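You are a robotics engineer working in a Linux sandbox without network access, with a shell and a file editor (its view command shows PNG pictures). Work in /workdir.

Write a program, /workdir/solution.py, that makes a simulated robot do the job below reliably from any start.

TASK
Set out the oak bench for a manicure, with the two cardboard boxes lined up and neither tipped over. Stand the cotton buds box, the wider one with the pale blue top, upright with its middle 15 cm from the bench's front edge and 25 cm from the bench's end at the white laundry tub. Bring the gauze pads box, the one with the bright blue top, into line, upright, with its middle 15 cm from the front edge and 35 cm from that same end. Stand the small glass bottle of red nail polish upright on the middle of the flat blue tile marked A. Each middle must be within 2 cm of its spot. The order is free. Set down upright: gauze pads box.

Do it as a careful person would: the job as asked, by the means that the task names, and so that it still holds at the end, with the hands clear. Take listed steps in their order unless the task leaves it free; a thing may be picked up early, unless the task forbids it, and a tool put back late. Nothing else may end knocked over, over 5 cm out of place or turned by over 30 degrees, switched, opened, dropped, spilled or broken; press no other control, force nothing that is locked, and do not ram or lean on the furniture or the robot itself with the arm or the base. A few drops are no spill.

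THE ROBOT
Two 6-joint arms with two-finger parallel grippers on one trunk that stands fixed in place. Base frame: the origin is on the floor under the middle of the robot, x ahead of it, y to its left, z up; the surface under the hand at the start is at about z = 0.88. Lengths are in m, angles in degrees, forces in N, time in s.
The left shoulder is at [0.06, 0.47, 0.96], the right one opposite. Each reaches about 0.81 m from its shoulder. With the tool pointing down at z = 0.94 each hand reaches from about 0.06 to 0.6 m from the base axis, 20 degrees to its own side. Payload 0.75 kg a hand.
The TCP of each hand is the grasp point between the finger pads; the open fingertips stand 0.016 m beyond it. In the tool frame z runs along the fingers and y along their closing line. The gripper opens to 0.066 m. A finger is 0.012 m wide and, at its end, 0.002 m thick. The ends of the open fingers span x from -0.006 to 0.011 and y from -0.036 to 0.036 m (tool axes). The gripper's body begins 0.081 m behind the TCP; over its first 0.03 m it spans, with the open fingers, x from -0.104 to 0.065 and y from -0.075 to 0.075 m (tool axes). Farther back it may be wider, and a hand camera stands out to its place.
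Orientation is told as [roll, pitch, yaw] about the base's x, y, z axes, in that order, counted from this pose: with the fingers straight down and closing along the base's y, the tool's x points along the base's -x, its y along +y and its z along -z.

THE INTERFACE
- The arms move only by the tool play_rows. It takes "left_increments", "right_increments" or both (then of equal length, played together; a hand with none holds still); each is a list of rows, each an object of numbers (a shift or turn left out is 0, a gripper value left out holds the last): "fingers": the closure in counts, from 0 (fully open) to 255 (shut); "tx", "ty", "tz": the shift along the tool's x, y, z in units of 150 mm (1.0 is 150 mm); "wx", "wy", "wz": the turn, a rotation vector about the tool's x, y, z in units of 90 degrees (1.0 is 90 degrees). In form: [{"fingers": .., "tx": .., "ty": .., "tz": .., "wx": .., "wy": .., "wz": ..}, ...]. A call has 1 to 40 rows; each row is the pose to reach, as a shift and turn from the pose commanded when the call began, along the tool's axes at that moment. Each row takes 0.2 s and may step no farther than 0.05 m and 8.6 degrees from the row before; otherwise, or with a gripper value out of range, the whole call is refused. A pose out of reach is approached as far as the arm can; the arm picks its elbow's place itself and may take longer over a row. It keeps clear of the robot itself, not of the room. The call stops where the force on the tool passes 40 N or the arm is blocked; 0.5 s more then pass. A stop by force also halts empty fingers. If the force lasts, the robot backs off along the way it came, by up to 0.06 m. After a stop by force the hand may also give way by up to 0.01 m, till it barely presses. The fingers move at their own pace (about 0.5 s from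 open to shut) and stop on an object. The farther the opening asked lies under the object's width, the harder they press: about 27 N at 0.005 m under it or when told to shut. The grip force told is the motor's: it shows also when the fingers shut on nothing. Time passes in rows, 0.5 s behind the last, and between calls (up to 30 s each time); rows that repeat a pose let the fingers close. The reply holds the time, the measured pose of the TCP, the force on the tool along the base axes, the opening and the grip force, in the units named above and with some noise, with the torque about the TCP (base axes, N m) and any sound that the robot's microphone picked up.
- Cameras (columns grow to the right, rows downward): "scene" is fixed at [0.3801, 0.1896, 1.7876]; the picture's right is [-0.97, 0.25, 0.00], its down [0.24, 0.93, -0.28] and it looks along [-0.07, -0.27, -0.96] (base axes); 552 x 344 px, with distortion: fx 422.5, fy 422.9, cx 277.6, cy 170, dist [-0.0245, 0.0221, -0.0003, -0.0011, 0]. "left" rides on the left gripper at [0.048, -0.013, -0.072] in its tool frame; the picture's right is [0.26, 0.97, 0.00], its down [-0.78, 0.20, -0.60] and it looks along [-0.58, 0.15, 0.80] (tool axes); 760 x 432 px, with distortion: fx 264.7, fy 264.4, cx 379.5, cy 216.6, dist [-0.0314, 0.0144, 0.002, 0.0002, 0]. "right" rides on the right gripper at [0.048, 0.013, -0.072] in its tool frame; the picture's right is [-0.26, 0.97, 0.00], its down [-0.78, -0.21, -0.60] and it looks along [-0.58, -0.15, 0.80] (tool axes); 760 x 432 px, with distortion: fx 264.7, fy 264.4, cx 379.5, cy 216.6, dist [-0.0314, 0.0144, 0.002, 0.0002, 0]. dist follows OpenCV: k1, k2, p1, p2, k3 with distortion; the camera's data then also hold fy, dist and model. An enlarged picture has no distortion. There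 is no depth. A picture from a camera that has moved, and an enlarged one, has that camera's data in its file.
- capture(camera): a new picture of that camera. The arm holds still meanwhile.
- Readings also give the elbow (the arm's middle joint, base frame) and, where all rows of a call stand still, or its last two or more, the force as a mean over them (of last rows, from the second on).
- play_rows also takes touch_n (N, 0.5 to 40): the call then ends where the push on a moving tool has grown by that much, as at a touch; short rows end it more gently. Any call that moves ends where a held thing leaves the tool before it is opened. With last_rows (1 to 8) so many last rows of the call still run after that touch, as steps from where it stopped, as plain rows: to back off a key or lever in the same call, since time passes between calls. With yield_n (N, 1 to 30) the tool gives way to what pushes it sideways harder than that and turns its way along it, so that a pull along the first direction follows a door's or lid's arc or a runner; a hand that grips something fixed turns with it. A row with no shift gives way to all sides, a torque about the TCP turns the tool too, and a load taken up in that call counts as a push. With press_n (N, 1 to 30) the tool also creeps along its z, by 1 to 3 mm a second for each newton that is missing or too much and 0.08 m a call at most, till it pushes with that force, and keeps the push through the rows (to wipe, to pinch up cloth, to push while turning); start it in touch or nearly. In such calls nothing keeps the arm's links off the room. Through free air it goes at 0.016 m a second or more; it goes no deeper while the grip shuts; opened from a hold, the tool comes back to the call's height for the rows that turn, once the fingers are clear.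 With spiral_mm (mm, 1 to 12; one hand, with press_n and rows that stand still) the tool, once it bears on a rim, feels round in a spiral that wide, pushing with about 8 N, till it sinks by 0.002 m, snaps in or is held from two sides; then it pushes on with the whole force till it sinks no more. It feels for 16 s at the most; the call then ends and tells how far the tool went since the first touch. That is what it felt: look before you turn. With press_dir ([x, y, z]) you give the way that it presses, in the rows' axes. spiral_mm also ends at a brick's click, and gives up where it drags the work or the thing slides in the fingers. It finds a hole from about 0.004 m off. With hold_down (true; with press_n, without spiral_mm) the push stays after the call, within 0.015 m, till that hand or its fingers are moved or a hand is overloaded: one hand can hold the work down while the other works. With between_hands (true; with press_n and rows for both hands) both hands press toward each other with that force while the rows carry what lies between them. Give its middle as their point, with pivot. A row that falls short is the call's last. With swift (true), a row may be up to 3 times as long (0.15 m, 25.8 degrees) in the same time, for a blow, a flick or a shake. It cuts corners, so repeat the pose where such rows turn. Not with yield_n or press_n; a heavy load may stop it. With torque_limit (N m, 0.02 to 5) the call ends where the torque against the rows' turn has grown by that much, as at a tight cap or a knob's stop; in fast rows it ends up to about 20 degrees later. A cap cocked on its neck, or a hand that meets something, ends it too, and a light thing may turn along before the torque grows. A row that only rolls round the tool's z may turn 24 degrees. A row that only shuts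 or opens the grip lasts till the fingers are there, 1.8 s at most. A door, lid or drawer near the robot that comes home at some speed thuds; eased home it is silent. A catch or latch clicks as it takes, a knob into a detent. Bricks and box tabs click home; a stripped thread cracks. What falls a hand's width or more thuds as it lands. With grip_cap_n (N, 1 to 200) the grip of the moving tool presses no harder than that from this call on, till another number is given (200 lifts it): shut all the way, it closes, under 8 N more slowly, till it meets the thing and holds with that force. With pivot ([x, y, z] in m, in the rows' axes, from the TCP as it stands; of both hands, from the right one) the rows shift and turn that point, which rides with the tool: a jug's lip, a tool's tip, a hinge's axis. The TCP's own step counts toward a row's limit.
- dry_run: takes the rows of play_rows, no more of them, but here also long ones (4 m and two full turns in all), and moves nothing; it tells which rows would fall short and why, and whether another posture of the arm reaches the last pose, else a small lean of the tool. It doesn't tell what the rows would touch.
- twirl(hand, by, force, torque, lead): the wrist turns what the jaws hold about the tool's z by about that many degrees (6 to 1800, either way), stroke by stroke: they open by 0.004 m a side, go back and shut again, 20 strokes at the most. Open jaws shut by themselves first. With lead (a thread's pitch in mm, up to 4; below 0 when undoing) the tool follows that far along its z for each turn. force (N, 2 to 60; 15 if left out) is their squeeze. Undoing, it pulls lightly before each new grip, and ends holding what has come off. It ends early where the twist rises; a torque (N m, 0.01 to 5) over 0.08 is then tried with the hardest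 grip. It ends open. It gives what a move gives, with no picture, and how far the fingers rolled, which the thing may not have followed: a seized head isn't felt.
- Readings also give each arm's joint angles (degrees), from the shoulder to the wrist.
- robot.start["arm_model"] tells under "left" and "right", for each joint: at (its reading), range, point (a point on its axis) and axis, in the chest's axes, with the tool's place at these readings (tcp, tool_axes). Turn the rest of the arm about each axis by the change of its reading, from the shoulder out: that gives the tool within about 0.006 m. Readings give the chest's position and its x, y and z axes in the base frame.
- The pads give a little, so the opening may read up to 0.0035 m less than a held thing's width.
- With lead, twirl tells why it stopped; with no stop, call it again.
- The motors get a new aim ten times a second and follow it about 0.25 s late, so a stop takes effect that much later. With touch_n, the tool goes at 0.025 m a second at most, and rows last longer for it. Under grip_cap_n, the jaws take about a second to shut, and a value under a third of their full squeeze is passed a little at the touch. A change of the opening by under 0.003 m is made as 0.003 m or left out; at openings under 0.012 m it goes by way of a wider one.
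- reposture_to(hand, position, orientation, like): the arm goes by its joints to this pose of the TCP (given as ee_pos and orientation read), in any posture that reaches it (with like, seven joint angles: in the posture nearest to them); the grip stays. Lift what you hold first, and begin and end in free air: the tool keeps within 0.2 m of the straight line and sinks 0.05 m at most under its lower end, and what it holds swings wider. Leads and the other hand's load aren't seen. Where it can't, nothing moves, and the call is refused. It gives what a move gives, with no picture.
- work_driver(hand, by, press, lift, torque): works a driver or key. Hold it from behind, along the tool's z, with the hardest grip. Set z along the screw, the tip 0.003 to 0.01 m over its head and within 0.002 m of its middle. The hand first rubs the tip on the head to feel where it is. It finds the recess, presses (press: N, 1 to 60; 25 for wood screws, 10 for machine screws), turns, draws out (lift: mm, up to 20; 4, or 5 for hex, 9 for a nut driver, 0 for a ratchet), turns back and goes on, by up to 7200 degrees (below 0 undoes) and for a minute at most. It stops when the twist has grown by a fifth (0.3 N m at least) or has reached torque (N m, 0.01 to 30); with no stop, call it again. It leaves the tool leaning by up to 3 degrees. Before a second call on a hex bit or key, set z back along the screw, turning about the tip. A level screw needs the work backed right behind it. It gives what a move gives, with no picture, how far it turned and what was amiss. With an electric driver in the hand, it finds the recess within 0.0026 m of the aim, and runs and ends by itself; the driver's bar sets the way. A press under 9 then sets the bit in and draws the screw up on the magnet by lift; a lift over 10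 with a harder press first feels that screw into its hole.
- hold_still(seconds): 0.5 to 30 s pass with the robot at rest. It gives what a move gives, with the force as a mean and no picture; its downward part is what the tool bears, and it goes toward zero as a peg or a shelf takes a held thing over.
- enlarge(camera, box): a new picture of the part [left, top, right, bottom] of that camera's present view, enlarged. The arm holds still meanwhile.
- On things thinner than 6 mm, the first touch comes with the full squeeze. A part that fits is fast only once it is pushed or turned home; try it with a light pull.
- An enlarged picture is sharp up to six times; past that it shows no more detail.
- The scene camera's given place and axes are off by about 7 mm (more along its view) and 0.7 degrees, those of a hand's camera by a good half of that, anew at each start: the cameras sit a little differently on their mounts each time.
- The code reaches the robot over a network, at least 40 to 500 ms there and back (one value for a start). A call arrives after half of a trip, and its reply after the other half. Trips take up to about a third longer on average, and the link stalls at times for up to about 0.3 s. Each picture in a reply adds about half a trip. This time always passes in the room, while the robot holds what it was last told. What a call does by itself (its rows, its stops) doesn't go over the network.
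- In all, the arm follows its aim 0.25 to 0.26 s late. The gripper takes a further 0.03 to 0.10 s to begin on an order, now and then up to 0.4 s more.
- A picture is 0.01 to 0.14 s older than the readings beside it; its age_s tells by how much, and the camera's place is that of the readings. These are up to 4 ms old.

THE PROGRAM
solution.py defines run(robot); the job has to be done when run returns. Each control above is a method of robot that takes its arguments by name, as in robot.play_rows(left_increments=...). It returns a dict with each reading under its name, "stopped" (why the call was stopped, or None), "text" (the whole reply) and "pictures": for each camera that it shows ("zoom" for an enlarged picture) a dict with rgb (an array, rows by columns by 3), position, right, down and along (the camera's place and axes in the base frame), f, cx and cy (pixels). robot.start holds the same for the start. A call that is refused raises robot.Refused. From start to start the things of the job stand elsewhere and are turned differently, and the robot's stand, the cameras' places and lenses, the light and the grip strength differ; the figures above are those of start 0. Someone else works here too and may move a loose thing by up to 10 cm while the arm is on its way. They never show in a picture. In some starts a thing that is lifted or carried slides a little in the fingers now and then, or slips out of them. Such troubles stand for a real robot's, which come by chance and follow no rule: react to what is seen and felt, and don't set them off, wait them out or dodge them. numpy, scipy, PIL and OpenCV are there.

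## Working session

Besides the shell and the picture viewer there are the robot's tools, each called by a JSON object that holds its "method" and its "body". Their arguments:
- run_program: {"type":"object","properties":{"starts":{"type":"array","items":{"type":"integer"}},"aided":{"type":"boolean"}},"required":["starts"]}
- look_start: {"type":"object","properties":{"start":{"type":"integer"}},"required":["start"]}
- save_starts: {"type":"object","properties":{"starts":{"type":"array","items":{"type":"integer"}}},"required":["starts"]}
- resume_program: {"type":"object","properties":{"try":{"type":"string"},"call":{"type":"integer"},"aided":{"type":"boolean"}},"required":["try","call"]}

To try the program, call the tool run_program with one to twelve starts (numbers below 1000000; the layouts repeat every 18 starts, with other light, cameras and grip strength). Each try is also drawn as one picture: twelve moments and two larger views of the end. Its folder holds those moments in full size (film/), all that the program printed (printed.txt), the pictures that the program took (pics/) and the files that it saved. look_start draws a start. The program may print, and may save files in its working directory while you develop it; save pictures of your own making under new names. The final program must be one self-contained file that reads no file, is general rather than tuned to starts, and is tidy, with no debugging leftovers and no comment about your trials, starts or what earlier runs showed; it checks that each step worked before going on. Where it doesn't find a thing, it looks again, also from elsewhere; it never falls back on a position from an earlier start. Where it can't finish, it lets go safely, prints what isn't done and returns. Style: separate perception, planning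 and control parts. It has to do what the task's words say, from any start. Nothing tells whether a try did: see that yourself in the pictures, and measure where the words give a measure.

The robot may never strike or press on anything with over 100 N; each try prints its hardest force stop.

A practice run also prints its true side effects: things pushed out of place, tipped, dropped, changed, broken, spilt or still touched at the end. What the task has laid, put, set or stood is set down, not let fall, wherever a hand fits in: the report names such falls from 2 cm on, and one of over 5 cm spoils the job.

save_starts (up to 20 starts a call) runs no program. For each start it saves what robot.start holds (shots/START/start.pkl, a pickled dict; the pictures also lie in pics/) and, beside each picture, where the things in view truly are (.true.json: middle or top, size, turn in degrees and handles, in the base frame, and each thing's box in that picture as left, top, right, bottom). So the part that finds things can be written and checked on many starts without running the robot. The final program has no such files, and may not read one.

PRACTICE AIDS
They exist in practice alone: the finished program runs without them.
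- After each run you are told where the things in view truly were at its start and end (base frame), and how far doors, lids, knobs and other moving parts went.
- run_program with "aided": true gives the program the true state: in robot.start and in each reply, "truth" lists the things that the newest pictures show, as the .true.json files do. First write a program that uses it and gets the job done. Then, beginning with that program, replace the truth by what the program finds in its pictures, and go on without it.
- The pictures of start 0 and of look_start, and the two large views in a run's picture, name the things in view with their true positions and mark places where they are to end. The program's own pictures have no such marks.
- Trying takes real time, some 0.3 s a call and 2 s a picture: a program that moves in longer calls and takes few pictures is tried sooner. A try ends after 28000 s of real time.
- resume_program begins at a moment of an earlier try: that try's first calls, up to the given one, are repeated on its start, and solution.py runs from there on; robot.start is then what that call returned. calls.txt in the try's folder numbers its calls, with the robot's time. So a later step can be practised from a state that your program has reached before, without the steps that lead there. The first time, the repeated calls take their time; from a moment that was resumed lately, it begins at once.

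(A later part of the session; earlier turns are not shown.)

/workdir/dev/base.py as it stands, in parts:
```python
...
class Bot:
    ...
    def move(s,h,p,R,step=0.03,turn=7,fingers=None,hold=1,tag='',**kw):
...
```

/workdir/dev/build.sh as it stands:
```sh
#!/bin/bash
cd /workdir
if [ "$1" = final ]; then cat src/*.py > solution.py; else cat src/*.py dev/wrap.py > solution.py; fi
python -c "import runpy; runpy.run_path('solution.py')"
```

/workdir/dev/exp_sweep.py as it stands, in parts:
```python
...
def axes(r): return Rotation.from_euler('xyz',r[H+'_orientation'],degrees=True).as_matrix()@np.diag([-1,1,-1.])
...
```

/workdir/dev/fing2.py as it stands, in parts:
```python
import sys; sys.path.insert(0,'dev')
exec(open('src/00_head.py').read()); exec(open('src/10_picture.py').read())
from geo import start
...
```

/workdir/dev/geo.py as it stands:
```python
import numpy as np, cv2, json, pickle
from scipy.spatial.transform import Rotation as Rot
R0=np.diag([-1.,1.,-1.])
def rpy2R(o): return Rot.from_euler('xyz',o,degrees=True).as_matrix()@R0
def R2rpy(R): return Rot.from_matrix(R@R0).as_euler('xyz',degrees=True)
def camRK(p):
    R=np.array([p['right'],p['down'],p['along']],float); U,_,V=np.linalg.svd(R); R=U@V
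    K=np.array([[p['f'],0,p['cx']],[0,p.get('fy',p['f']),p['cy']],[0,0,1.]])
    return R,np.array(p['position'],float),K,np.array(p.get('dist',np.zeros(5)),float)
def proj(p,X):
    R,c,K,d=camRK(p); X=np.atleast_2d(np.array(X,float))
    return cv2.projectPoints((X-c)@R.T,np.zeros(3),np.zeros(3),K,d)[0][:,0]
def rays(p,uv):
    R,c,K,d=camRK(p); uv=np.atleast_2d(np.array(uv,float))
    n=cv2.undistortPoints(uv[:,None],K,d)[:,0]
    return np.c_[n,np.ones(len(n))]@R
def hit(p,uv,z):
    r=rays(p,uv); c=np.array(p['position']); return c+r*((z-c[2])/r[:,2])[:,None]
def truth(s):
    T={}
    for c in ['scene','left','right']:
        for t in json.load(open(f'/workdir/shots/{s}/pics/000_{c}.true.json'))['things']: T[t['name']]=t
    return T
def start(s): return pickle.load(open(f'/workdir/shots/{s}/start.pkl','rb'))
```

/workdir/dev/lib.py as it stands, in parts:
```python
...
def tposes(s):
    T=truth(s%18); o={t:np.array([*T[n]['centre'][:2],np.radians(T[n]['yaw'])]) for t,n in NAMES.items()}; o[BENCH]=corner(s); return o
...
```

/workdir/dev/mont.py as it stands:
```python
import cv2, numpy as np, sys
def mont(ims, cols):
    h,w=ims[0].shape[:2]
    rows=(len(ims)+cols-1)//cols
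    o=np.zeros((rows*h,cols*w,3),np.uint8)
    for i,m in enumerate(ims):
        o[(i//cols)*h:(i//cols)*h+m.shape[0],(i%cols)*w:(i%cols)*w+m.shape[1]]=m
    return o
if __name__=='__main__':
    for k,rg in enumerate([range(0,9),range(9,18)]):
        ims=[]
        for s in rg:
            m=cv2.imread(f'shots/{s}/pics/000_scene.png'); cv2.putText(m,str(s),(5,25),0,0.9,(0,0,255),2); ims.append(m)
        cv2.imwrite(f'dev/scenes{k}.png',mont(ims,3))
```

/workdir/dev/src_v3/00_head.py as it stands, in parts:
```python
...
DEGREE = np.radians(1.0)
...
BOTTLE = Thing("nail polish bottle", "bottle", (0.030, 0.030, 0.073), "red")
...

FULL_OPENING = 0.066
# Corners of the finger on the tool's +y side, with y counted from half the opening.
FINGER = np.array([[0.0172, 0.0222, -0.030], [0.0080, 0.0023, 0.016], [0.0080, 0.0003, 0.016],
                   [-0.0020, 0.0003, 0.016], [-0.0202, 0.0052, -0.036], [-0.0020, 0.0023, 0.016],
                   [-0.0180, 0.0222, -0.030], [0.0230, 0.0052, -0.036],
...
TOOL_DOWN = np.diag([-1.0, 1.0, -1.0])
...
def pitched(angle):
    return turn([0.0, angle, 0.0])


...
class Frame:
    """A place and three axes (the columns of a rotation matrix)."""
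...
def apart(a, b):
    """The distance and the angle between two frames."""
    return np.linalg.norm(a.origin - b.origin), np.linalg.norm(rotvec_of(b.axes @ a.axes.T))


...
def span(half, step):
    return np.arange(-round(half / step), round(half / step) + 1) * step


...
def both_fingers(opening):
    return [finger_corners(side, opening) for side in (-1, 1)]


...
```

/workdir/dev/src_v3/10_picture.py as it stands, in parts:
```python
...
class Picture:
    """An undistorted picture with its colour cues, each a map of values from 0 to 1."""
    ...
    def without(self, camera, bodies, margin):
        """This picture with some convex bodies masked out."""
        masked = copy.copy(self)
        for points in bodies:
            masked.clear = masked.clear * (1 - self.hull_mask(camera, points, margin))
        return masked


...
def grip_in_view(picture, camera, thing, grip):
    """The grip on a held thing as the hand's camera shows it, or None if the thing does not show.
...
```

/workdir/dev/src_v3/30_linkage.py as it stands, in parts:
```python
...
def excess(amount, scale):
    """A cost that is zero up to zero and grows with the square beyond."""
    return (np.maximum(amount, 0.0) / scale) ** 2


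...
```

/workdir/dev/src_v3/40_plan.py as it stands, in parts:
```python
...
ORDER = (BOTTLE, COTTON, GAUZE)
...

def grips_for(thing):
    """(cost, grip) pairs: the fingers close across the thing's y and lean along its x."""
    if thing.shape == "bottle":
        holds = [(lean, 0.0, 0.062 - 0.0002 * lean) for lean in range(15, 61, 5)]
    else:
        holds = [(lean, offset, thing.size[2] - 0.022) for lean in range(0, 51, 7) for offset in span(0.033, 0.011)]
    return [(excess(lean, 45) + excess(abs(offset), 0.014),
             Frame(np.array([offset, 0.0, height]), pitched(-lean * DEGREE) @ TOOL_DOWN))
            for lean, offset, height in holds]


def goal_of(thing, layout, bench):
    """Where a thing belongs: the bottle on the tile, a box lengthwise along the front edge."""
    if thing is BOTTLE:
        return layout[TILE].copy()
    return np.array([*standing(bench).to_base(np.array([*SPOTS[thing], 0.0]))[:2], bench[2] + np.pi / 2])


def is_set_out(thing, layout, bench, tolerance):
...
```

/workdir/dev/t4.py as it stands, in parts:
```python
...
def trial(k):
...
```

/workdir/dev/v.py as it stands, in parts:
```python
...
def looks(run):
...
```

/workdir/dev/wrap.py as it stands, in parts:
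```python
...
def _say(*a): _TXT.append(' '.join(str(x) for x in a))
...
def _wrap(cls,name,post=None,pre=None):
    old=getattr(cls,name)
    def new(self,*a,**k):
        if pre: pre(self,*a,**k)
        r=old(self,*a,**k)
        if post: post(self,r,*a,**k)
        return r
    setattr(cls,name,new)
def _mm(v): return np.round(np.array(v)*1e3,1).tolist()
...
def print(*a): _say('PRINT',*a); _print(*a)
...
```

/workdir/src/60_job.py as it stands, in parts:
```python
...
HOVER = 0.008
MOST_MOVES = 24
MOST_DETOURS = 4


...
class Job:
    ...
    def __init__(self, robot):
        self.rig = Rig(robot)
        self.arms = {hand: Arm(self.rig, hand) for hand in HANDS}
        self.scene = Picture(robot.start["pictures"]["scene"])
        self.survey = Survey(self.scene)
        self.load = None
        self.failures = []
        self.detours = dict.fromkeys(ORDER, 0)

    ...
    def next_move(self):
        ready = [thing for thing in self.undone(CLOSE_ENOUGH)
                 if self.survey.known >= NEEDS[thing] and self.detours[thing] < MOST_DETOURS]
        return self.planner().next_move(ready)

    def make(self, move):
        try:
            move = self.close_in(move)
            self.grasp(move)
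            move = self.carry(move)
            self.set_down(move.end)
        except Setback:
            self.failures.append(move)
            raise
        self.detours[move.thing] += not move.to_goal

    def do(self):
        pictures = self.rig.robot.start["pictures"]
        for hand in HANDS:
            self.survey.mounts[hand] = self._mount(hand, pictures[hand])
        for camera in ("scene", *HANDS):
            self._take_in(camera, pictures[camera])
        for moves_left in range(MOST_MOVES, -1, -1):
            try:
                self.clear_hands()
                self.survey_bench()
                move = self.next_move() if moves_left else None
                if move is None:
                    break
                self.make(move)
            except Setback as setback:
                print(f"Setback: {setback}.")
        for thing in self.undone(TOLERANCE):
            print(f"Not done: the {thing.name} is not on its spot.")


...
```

```bash
cd /workdir/dev && cat > pad.py <<'EOF'
from v import *
import lib,re,json,glob
from PIL import Image
for run,src,hand,lean in (('022_start52','017_start52','left',50),('023_start2','017_start2','right',25),('024_start85','017_start85','right',40)):
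    LK=looks(src); mount=Frame(*LK[5]['state']['mounts'][hand])
    lines=[l for l in open(f'/workdir/runs/{run}/printed.txt') if l.startswith('ahead')]
    fs=sorted(glob.glob(f'/workdir/runs/{run}/pics/*_{hand}.png'))[1:]
    print(run,len(fs),len(lines))
    for f,l in zip(fs,lines):
        d=json.load(open(f[:-3]+'json')); d['rgb']=np.array(Image.open(f).convert('RGB')); w=float(l.split()[-1])/1e3
        P=Picture(d).without(mount,both_fingers(w),3); a=float(l.split()[1])/1e3
        g=Frame(np.array([a,0,0.062-0.0002*lean]),pitched(-lean*DEGREE)@TOOL_DOWN)
        for _ in range(3): g=lib.grip_in_view(P,mount,BOTTLE,g) or g
        print('  ',l.strip(),'| fit x %.1f z %.1f lean %.1f'%(g.origin[0]*1e3,g.origin[2]*1e3,np.degrees(np.arccos(-g.axes[2,2]))))
EOF
python pad.py
```

```text
022_start52 13 13
   ahead 3.3 up 13.6 bottle moved 0.6 w 15.2 | fit x 4.4 z 60.9 lean 49.2
   ahead 3.5 up 12.9 bottle moved 0.0 w 15.3 | fit x 3.6 z 59.9 lean 48.7
   ahead 0.4 up 8.2 bottle moved 0.8 w 16.8 | fit x 0.8 z 56.1 lean 48.0
   ahead -0.6 up 6.8 bottle moved 0.6 w 17.2 | fit x -0.4 z 54.3 lean 48.3
   ahead -4.2 up 4.5 bottle moved 0.6 w 17.8 | fit x -4.2 z 51.7 lean 47.9
   ahead -7.1 up 5.2 bottle moved 1.4 w 18.0 | fit x -6.5 z 53.0 lean 48.0
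   ahead -8.5 up 5.0 bottle moved 1.4 w 18.0 | fit x -8.3 z 52.3 lean 47.9
   ahead -11.0 up 4.4 bottle moved 1.4 w 18.0 | fit x -11.1 z 51.3 lean 48.7
   ahead -12.5 up 4.0 bottle moved 0.6 w 17.9 | fit x -13.3 z 50.3 lean 49.9
   ahead -14.2 up 5.3 bottle moved 0.6 w 17.9 | fit x -15.0 z 51.4 lean 50.0
   ahead -15.8 up 5.6 bottle moved 0.6 w 17.5 | fit x -16.2 z 52.7 lean 48.0
   ahead -18.3 up 6.0 bottle moved 1.2 w 16.7 | fit x -18.5 z 51.8 lean 50.4
   ahead -20.0 up 5.7 bottle moved 0.6 w 16.1 | fit x -20.9 z 52.4 lean 49.4
023_start2 13 13
   ahead 4.2 up 6.8 bottle moved 0.0 w 17.4 | fit x 3.8 z 62.0 lean 26.6
   ahead 3.9 up 7.1 bottle moved 0.0 w 17.6 | fit x 3.6 z 62.7 lean 26.6
   ahead 1.3 up 4.3 bottle moved 0.5 w 18.0 | fit x 1.0 z 60.0 lean 26.8
   ahead -1.6 up 0.5 bottle moved 0.0 w 18.0 | fit x -2.9 z 57.3 lean 26.3
   ahead -2.1 up 0.4 bottle moved 0.0 w 18.0 | fit x -3.6 z 57.4 lean 26.2
   ahead -5.4 up 0.4 bottle moved 0.0 w 18.0 | fit x -6.9 z 58.2 lean 25.6
   ahead -7.1 up 0.6 bottle moved 0.0 w 18.0 | fit x -8.5 z 58.7 lean 25.3
   ahead -9.0 up 0.4 bottle moved -0.5 w 18.0 | fit x -10.4 z 59.3 lean 24.4
   ahead -10.7 up 0.9 bottle moved -0.5 w 17.6 | fit x -12.2 z 59.8 lean 24.4
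   ahead -12.5 up 0.7 bottle moved -0.5 w 16.7 | fit x -13.8 z 59.7 lean 24.3
   ahead -13.7 up 0.7 bottle moved -0.5 w 16.5 | fit x -15.1 z 61.0 lean 23.6
   ahead -20.1 up 0.9 bottle moved 2.8 w 0.0 | fit x -21.1 z 66.2 lean 23.0
   ahead -20.4 up 1.3 bottle moved 1.4 w 0.0 | fit x -22.2 z 67.7 lean 22.6
024_start85 14 13
   ahead 8.7 up 1.2 bottle moved -0.3 w 14.9 | fit x 2.3 z 54.5 lean 37.3
   ahead 7.5 up 0.4 bottle moved 0.6 w 15.2 | fit x 7.4 z 55.7 lean 42.2
   ahead 4.8 up -3.8 bottle moved 0.6 w 15.8 | fit x 5.8 z 54.4 lean 42.8
   ahead 3.2 up -5.8 bottle moved 0.6 w 15.5 | fit x 3.5 z 50.8 lean 42.1
   ahead 2.5 up -5.7 bottle moved -0.3 w 15.8 | fit x 2.1 z 49.4 lean 41.2
   ahead 1.4 up -5.3 bottle moved -1.1 w 17.2 | fit x 1.4 z 49.6 lean 41.5
   ahead -0.7 up -5.3 bottle moved -1.1 w 17.8 | fit x -0.2 z 49.8 lean 41.5
   ahead -3.2 up -4.7 bottle moved -1.1 w 17.8 | fit x -1.9 z 49.8 lean 41.3
   ahead -5.7 up -5.5 bottle moved -1.1 w 18.2 | fit x -4.5 z 50.2 lean 41.7
   ahead -7.7 up -5.7 bottle moved -1.1 w 18.2 | fit x -7.0 z 48.9 lean 41.3
   ahead -19.3 up -7.8 bottle moved 7.5 w 0.0 | fit x -14.7 z 48.6 lean 47.4
   ahead -19.3 up -9.4 bottle moved 6.2 w 0.0 | fit x -20.4 z 46.6 lean 40.6
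   ahead -22.1 up -11.7 bottle moved 6.4 w 0.0 | fit x -21.6 z 57.4 lean 33.3
```

```bash
cd /workdir && cat dev/t4.py | head -40; cat dev/lib.py | head -20; cd dev; time python t4.py 0 18 > /tmp/t4_old.txt; cat /tmp/t4_old.txt | cut -c1-220
```

```text
# planner under random displacement of one thing just before its pick
from t3 import *
from multiprocessing import Pool
CACHE={}
def setup(s):
    if s not in CACHE:
        d=start(s); S=Survey(Picture(d['pictures']['scene'])); pin(S,s); S.take_in(scene_view(S,d['pictures']['scene'],d)); CACHE[s]=(links(d),S.clutter)
    return CACHE[s]
def trial(k):
    rng=np.random.default_rng(k); s=k%18; L,cl=setup(s); T=tposes(s); bench=T.pop(BENCH)
    victim=[COTTON,GAUZE,BOTTLE,COTTON,GAUZE,BOTTLE,TILE][rng.integers(7)]; done=False; out=[]; bad=False; worst=0
    for n in range(10):
        undone=[t for t in ORDER if not is_set_out(t,T,bench,.012)]
        if not undone: break
        P=Planner(L,dict(T),bench,cl,[]); m=P.next_move(undone)
        if m is None: out.append('STUCK'); bad=True; break
        if not done and (m.thing is victim or victim is TILE):
            done=True
            for _ in range(100):
                a=rng.uniform(0,7); p=T[victim]+[*(rng.uniform(.04,.1)*np.array([np.cos(a),np.sin(a)])),rng.uniform(-.35,.35)]
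                if P._gap(standing(p).to_base(thing_points(victim)),(victim,))>.01 and bench[0]+.05<p[0]<bench[0]+.44: break
            T[victim]=p; out.append(f'[{short([victim])}->{p[0]:.3f},{p[1]:.3f},{p[2]/DEGREE:.0f}]'); continue
        way=P.carry_way(m,m.start)
        pts=np.vstack([thing_points(m.thing),m.grip.to_base(hand_points(m.thing.size[1]))])
        gap=min(P._gap(f.to_base(pts),(m.thing,)) for f in way); st=max(L[m.hand].strain(f@m.grip,True) for f in way)
        bad|=gap<.003 or np.isinf(st)
        out.append(f"{short([m.thing])}{m.hand[0].upper()} l{lean(m.grip):.0f} o{m.grip.origin[0]*1e3:.0f} c{m.cost:.0f} g{gap*1e3:.0f} s{st:.0f}"+('' if m.to_goal else f' via({m.end[0]:.2f},{m.end[1]:.2f})'))
        T[m.thing]=m.end
    else: bad=True; out.append('LOOP')
    return k,bad,' | '.join(out)
if __name__=='__main__':
    a,b=map(int,sys.argv[1:3])
    with Pool() as p: R=p.map(trial,range(a,b))
    for k,bad,o in R:
        if bad: print(k,k%18,o[-200:])
    print(sum(r[1] for r in R),'bad of',len(R),'stuck',sum('STUCK' in r[2] for r in R),'loop',sum('LOOP' in r[2] for r in R))
import sys,glob,pickle,time,json; sys.path.insert(0,'/workdir/dev')
for _f in sorted(glob.glob('/workdir/src/[0-8]*.py')): exec(compile(open(_f).read(),_f,'exec'))
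from geo import start,truth
from mont import mont
np.set_printoptions(suppress=True,linewidth=200,precision=1)
NAMES={COTTON:'cotton buds box',GAUZE:'gauze pads box',BOTTLE:'nail polish bottle',TILE:'bath letter tile'}
def corner(s):
    s%=18
    return np.array([.26 if s in(11,16) else .21,{2:-.51,3:-.51,9:-.51,17:-.51,7:-.41,11:-.41,12:-.41,8:-.36,16:-.31}.get(s,-.46),0])
def tposes(s):
    T=truth(s%18); o={t:np.array([*T[n]['centre'][:2],np.radians(T[n]['yaw'])]) for t,n in NAMES.items()}; o[BENCH]=corner(s); return o
def draw(S,view,seen=None):
    P=view.picture; m=np.clip(P.rgb[...,::-1]*(.55+.45*P.clear[...,None]),0,255).astype(np.uint8).copy(); cam=S.camera(view,S.mean)
    for b in (*THINGS,BENCH):
        if S.pose(b) is None: continue
        F=S.frame(b); eye=F.to_own(cam.origin)
        for k,o in enumerate([bench_outline(eye,0),bench_outline(eye,1)] if b==BENCH else thing_outlines(b,eye)):
            ok=seen is None or ((b,k) if b==BENCH else b) in seen
            for u in P.project(cam,F.to_base(o.points)):
                if np.abs(u).max()<2000: cv2.circle(m,(int(round(u[0])),int(round(u[1]))),1,(0,200,0) if ok else (255,0,255),-1)
0 bad of 18 stuck 0 loop 0
real	0m11.804s
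user	0m20.953s
sys	0m0.665s
```

```bash
cd /workdir/dev && (time python t4.py 0 360) 2>&1 | tail -12 | cut -c1-220; cd /workdir && python - <<'EOF'
p='src/00_head.py'; s=open(p).read()
s=s.replace('''FULL_OPENING = 0.066
''','''FULL_OPENING = 0.066
# The middle of the flat pads lies this far beyond the TCP. Behind them the fingers taper apart.
PAD_Z = 0.010
''')
open(p,'w').write(s)
p='src/40_plan.py'; s=open(p).read()
a=s.index('def grips_for('); b=s.index('def goal_of(')
s=s[:a]+'''def grips_for(thing):
    """(cost, grip) pairs: the fingers close across the thing's y and lean along its x.

    The pads sit so low that a thing that slides down from its carrying height stays between them.
    """
    if thing.shape == "bottle":
        holds = [(lean, 0.0, 0.049) for lean in range(15, 61, 5)]
    else:
        holds = [(lean, offset, thing.size[2] - 0.030) for lean in range(0, 51, 7) for offset in span(0.033, 0.011)]
    grips = []
    for lean, offset, height in holds:
        axes = pitched(-lean * DEGREE) @ TOOL_DOWN
        grips.append((excess(lean, 45) + excess(abs(offset), 0.014),
                      Frame(np.array([offset, 0.0, height]) - PAD_Z * axes[:, 2], axes)))
    return grips


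'''+s[b:]
open(p,'w').write(s)

p='src/60_job.py'; s=open(p).read()
s=s.replace('''MOST_MOVES = 24
MOST_DETOURS = 4
''','''MOST_TRIES = 10
''')
s=s.replace('self.detours = dict.fromkeys(ORDER, 0)','self.tries = dict.fromkeys(ORDER, 0)')
s=s.replace('self.detours[thing] < MOST_DETOURS','self.tries[thing] < MOST_TRIES')
s=s.replace('''    def make(self, move):
        try:''','''    def make(self, move):
        self.tries[move.thing] += 1
        try:''')
s=s.replace('''            raise
        self.detours[move.thing] += not move.to_goal
''','''            raise
''')
s=s.replace('''        for moves_left in range(MOST_MOVES, -1, -1):
''','''        for moves_left in range(len(ORDER) * MOST_TRIES, -1, -1):
''')
open(p,'w').write(s)
EOF
cd dev; (time python t4.py 0 360) 2>&1 | tail -12 | cut -c1-220
```

```text
71 17 31,0.12) | gL l7 o0 c2 g178 s0 via(0.31,0.08) | gL l7 o0 c2 g178 s0 via(0.31,0.12) | gL l7 o0 c2 g178 s0 via(0.31,0.08) | gL l7 o0 c2 g178 s0 via(0.31,0.12) | gL l7 o0 c2 g178 s0 via(0.31,0.08) | LOOP
89 17 31,0.12) | gL l7 o0 c2 g185 s0 via(0.31,0.08) | gL l7 o0 c2 g185 s0 via(0.31,0.12) | gL l7 o0 c2 g185 s0 via(0.31,0.08) | gL l7 o0 c2 g185 s0 via(0.31,0.12) | gL l7 o0 c2 g185 s0 via(0.31,0.08) | LOOP
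2 bad of 360 stuck 0 loop 2

real	3m20.963s
user	6m4.442s
sys	0m5.640s
114 6 bR l20 o-3 c0 g11 s0 | cR l35 o-28 c6 g3 s1 | [g->0.391,0.153,-82] | gL l42 o-7 c2 g13 s1
132 6 [b->0.577,-0.221,-75] | bR l25 o-4 c0 g11 s0 | cR l35 o-28 c6 g3 s1 | gL l42 o-7 c2 g13 s1
168 6 [b->0.596,-0.146,-78] | bR l35 o-6 c1 g11 s0 | cR l35 o-28 c6 g3 s1 | gL l42 o-7 c2 g13 s1
204 6 [b->0.574,-0.214,-101] | bR l25 o-4 c0 g11 s0 | cR l35 o-28 c6 g3 s1 | gL l42 o-7 c2 g13 s1
222 6 [b->0.528,-0.251,-75] | bR l20 o-3 c0 g11 s0 | cR l35 o-28 c6 g3 s1 | gL l42 o-7 c2 g13 s1
276 6 bR l20 o-3 c0 g11 s0 | cR l35 o-28 c6 g3 s1 | [g->0.408,0.122,-76] | gL l42 o-7 c2 g13 s1
348 6 bR l20 o-3 c0 g11 s0 | cR l35 o-28 c6 g3 s1 | [g->0.338,0.036,-85] | gR l28 o-5 c1 g13 s0
13 bad of 360 stuck 0 loop 2

real	3m25.489s
user	6m4.115s
sys	0m6.011s
```

```bash
cd /workdir/dev && tail -25 t3.py | cut -c1-220; python t3.py 2>&1 | cut -c1-200
```

```text
from lib import *
def links(d):
    chest=Frame(np.array(d['chest position']),np.array(d['chest axes']).T)
    return {h:Linkage(d['arm_model'][h],chest) for h in HANDS}
def lean(g): return np.degrees(np.arccos(-g.axes[2,2]))
if __name__=='__main__':
  for s in (map(int,sys.argv[1:]) if len(sys.argv)>1 else range(18)):
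    d=start(s); L=links(d); T=tposes(s); bench=T.pop(BENCH); t0=time.time()
    S=Survey(Picture(d['pictures']['scene'])); pin(S,s); S.take_in(scene_view(S,d['pictures']['scene'],d))
    out=[]
    for k in range(8):
        undone=[t for t in ORDER if not is_set_out(t,T,bench,.012)]
        if not undone: break
        P=Planner(L,dict(T),bench,S.clutter,[]); m=P.next_move(undone)
        if m is None: out.append('STUCK'); break
        way=P.carry_way(m,m.start)
        pts=np.vstack([thing_points(m.thing),m.grip.to_base(hand_points(m.thing.size[1]))])
        gap=min(P._gap(f.to_base(pts),(m.thing,)) for f in way); st=max(L[m.hand].strain(f@m.grip) for f in way)
        out.append(f"{short([m.thing])}{m.hand[0].upper()} l{lean(m.grip):.0f} o{m.grip.origin[0]*1e3:.0f} c{m.cost:.1f} g{gap*1e3:.0f} s{st:.1f}"+('' if m.to_goal else f' via({m.end[0]:.2f},{m.end[1]:.2f})'))
        T[m.thing]=m.end
    print(s,' | '.join(out),f'{time.time()-t0:.1f}s')
0 bR l40 o-6 c1.3 g11 s0.2 | cR l28 o-5 c1.6 g43 s0.7 | gL l42 o-7 c2.5 g13 s0.9 0.9s
1 bR l30 o-5 c0.5 g11 s1.1 | cR l35 o-6 c2.2 g12 s0.9 | gL l42 o-7 c2.4 g13 s0.8 0.8s
2 bR l25 o-4 c0.3 g11 s0.4 | cR l28 o-5 c1.2 g18 s0.5 | gR l28 o-5 c1.3 g13 s0.5 0.9s
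3 bR l25 o-4 c0.4 g11 s0.0 | cR l21 o-4 c1.0 g34 s0.4 | gL l49 o-8 c4.2 g13 s1.7 0.8s
4 bR l50 o-8 c2.7 g11 s1.0 | cR l35 o-6 c2.0 g46 s0.7 | gL l42 o-7 c2.4 g13 s0.9 0.8s
5 bR l35 o-6 c0.6 g11 s0.4 | cR l28 o-5 c1.3 g59 s0.5 | gL l42 o-7 c2.5 g13 s0.9 0.7s
6 bR l20 o-3 c0.3 g11 s0.0 | cR l35 o-28 c6.3 g3 s0.7 | gL l42 o-7 c2.3 g13 s0.8 1.2s
7 bR l35 o-6 c0.6 g11 s0.0 | cR l42 o-7 c2.7 g31 s0.9 | gL l28 o-5 c1.4 g13 s0.5 0.8s
8 bL l45 o-7 c1.5 g11 s0.5 | cR l49 o-8 c4.9 g49 s2.4 | gL l21 o-4 c1.0 g13 s0.4 0.8s
9 bR l35 o-6 c0.6 g11 s0.0 | cR l21 o-4 c0.9 g32 s0.4 | gR l28 o-16 c3.6 g13 s2.1 0.7s
10 bR l40 o-6 c1.2 g11 s0.5 | cR l35 o-6 c2.3 g43 s1.0 | gL l42 o-7 c2.4 g13 s0.9 0.7s
11 bR l30 o-5 c6.2 g98 s0.0 via(0.50,-0.08) | bL l55 o-8 c3.1 g11 s1.0 | cL l21 o-4 c4.3 g30 s0.2 via(0.36,0.00) | cR l21 o-4 c0.7 g151 s0.3 | gL l35 o-6 c2.3 g13 s1.0 3.2s
12 bR l40 o-6 c1.0 g11 s0.0 | cR l42 o-7 c2.7 g27 s0.9 | gL l28 o-5 c1.4 g13 s0.5 0.8s
13 bR l40 o-6 c1.4 g11 s0.2 | cR l35 o-6 c1.8 g53 s0.7 | gL l42 o-7 c2.5 g13 s0.9 0.8s
14 bR l40 o-6 c1.0 g11 s0.0 | cR l35 o-6 c1.7 g17 s0.7 | gL l42 o-7 c2.3 g13 s0.8 0.7s
15 bR l35 o-6 c0.6 g11 s0.0 | cR l35 o-6 c2.3 g41 s0.9 | gL l42 o-7 c2.5 g13 s0.9 0.8s
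16 bL l45 o-7 c1.4 g11 s0.6 | cL l21 o-4 c4.1 g32 s0.3 via(0.36,0.00) | cR l21 o-4 c0.6 g213 s0.2 | gL l21 o-4 c1.0 g13 s0.4 2.1s
17 bR l20 o-3 c0.2 g11 s0.2 | cR l28 o-5 c1.4 g35 s0.5 | gL l49 o-8 c4.2 g13 s1.7 0.8s
```

```bash
cd /workdir/dev && python -c "
from t4 import *
for k in (71,89): print(trial(k)[2][:330])
T=tposes(17); print(T)
"
```

```text
[t->0.413,-0.162,-18] | bR l15 o-3 c0 g11 s0 | cR l28 o-5 c1 g31 s1 | gL l7 o-1 c2 g197 s0 via(0.35,0.12) | gL l7 o-1 c2 g197 s0 via(0.31,0.12) | gL l7 o-1 c2 g179 s0 via(0.31,0.08) | gL l7 o-1 c2 g179 s0 via(0.31,0.12) | gL l7 o-1 c2 g179 s0 via(0.31,0.08) | gL l7 o-1 c2 g179 s0 via(0.31,0.12) | gL l7 o-1 c2 g179 s0 via(0.31,0.
[t->0.410,-0.173,-12] | bR l15 o-3 c0 g11 s0 | cR l28 o-5 c1 g20 s1 | gL l7 o-1 c2 g207 s0 via(0.35,0.12) | gL l7 o-1 c2 g207 s0 via(0.31,0.12) | gL l7 o-1 c2 g187 s0 via(0.31,0.08) | gL l7 o-1 c2 g187 s0 via(0.31,0.12) | gL l7 o-1 c2 g187 s0 via(0.31,0.08) | gL l7 o-1 c2 g187 s0 via(0.31,0.12) | gL l7 o-1 c2 g187 s0 via(0.31,0.
{Thing(name='cotton buds box', shape='box', size=(0.1, 0.04, 0.08), colour='pale'): array([ 0.4,  0. , -1.6]), Thing(name='gauze pads box', shape='box', size=(0.085, 0.04, 0.085), colour='bright'): array([ 0.4,  0.1, -1.6]), Thing(name='nail polish bottle', shape='bottle', size=(0.03, 0.03, 0.073), colour='red'): array([ 0.5, -0.2, -1.6]), Thing(name='tile', shape='tile', size=(0.052, 0.052, 0.014), colour='bright'): array([ 0.5, -0.1, -0.4]), 'bench': array([ 0.2, -0.5,  0. ])}
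```

```bash
cd /workdir && cat >> dev/wrap.py <<'EOF'
_wrap(Job,'grasp',post=lambda s,r,m:_say('  TAKEN',_mm(s.load.taken.origin-m.grip.origin)))
EOF
dev/build.sh
```

```text
(no output)
```

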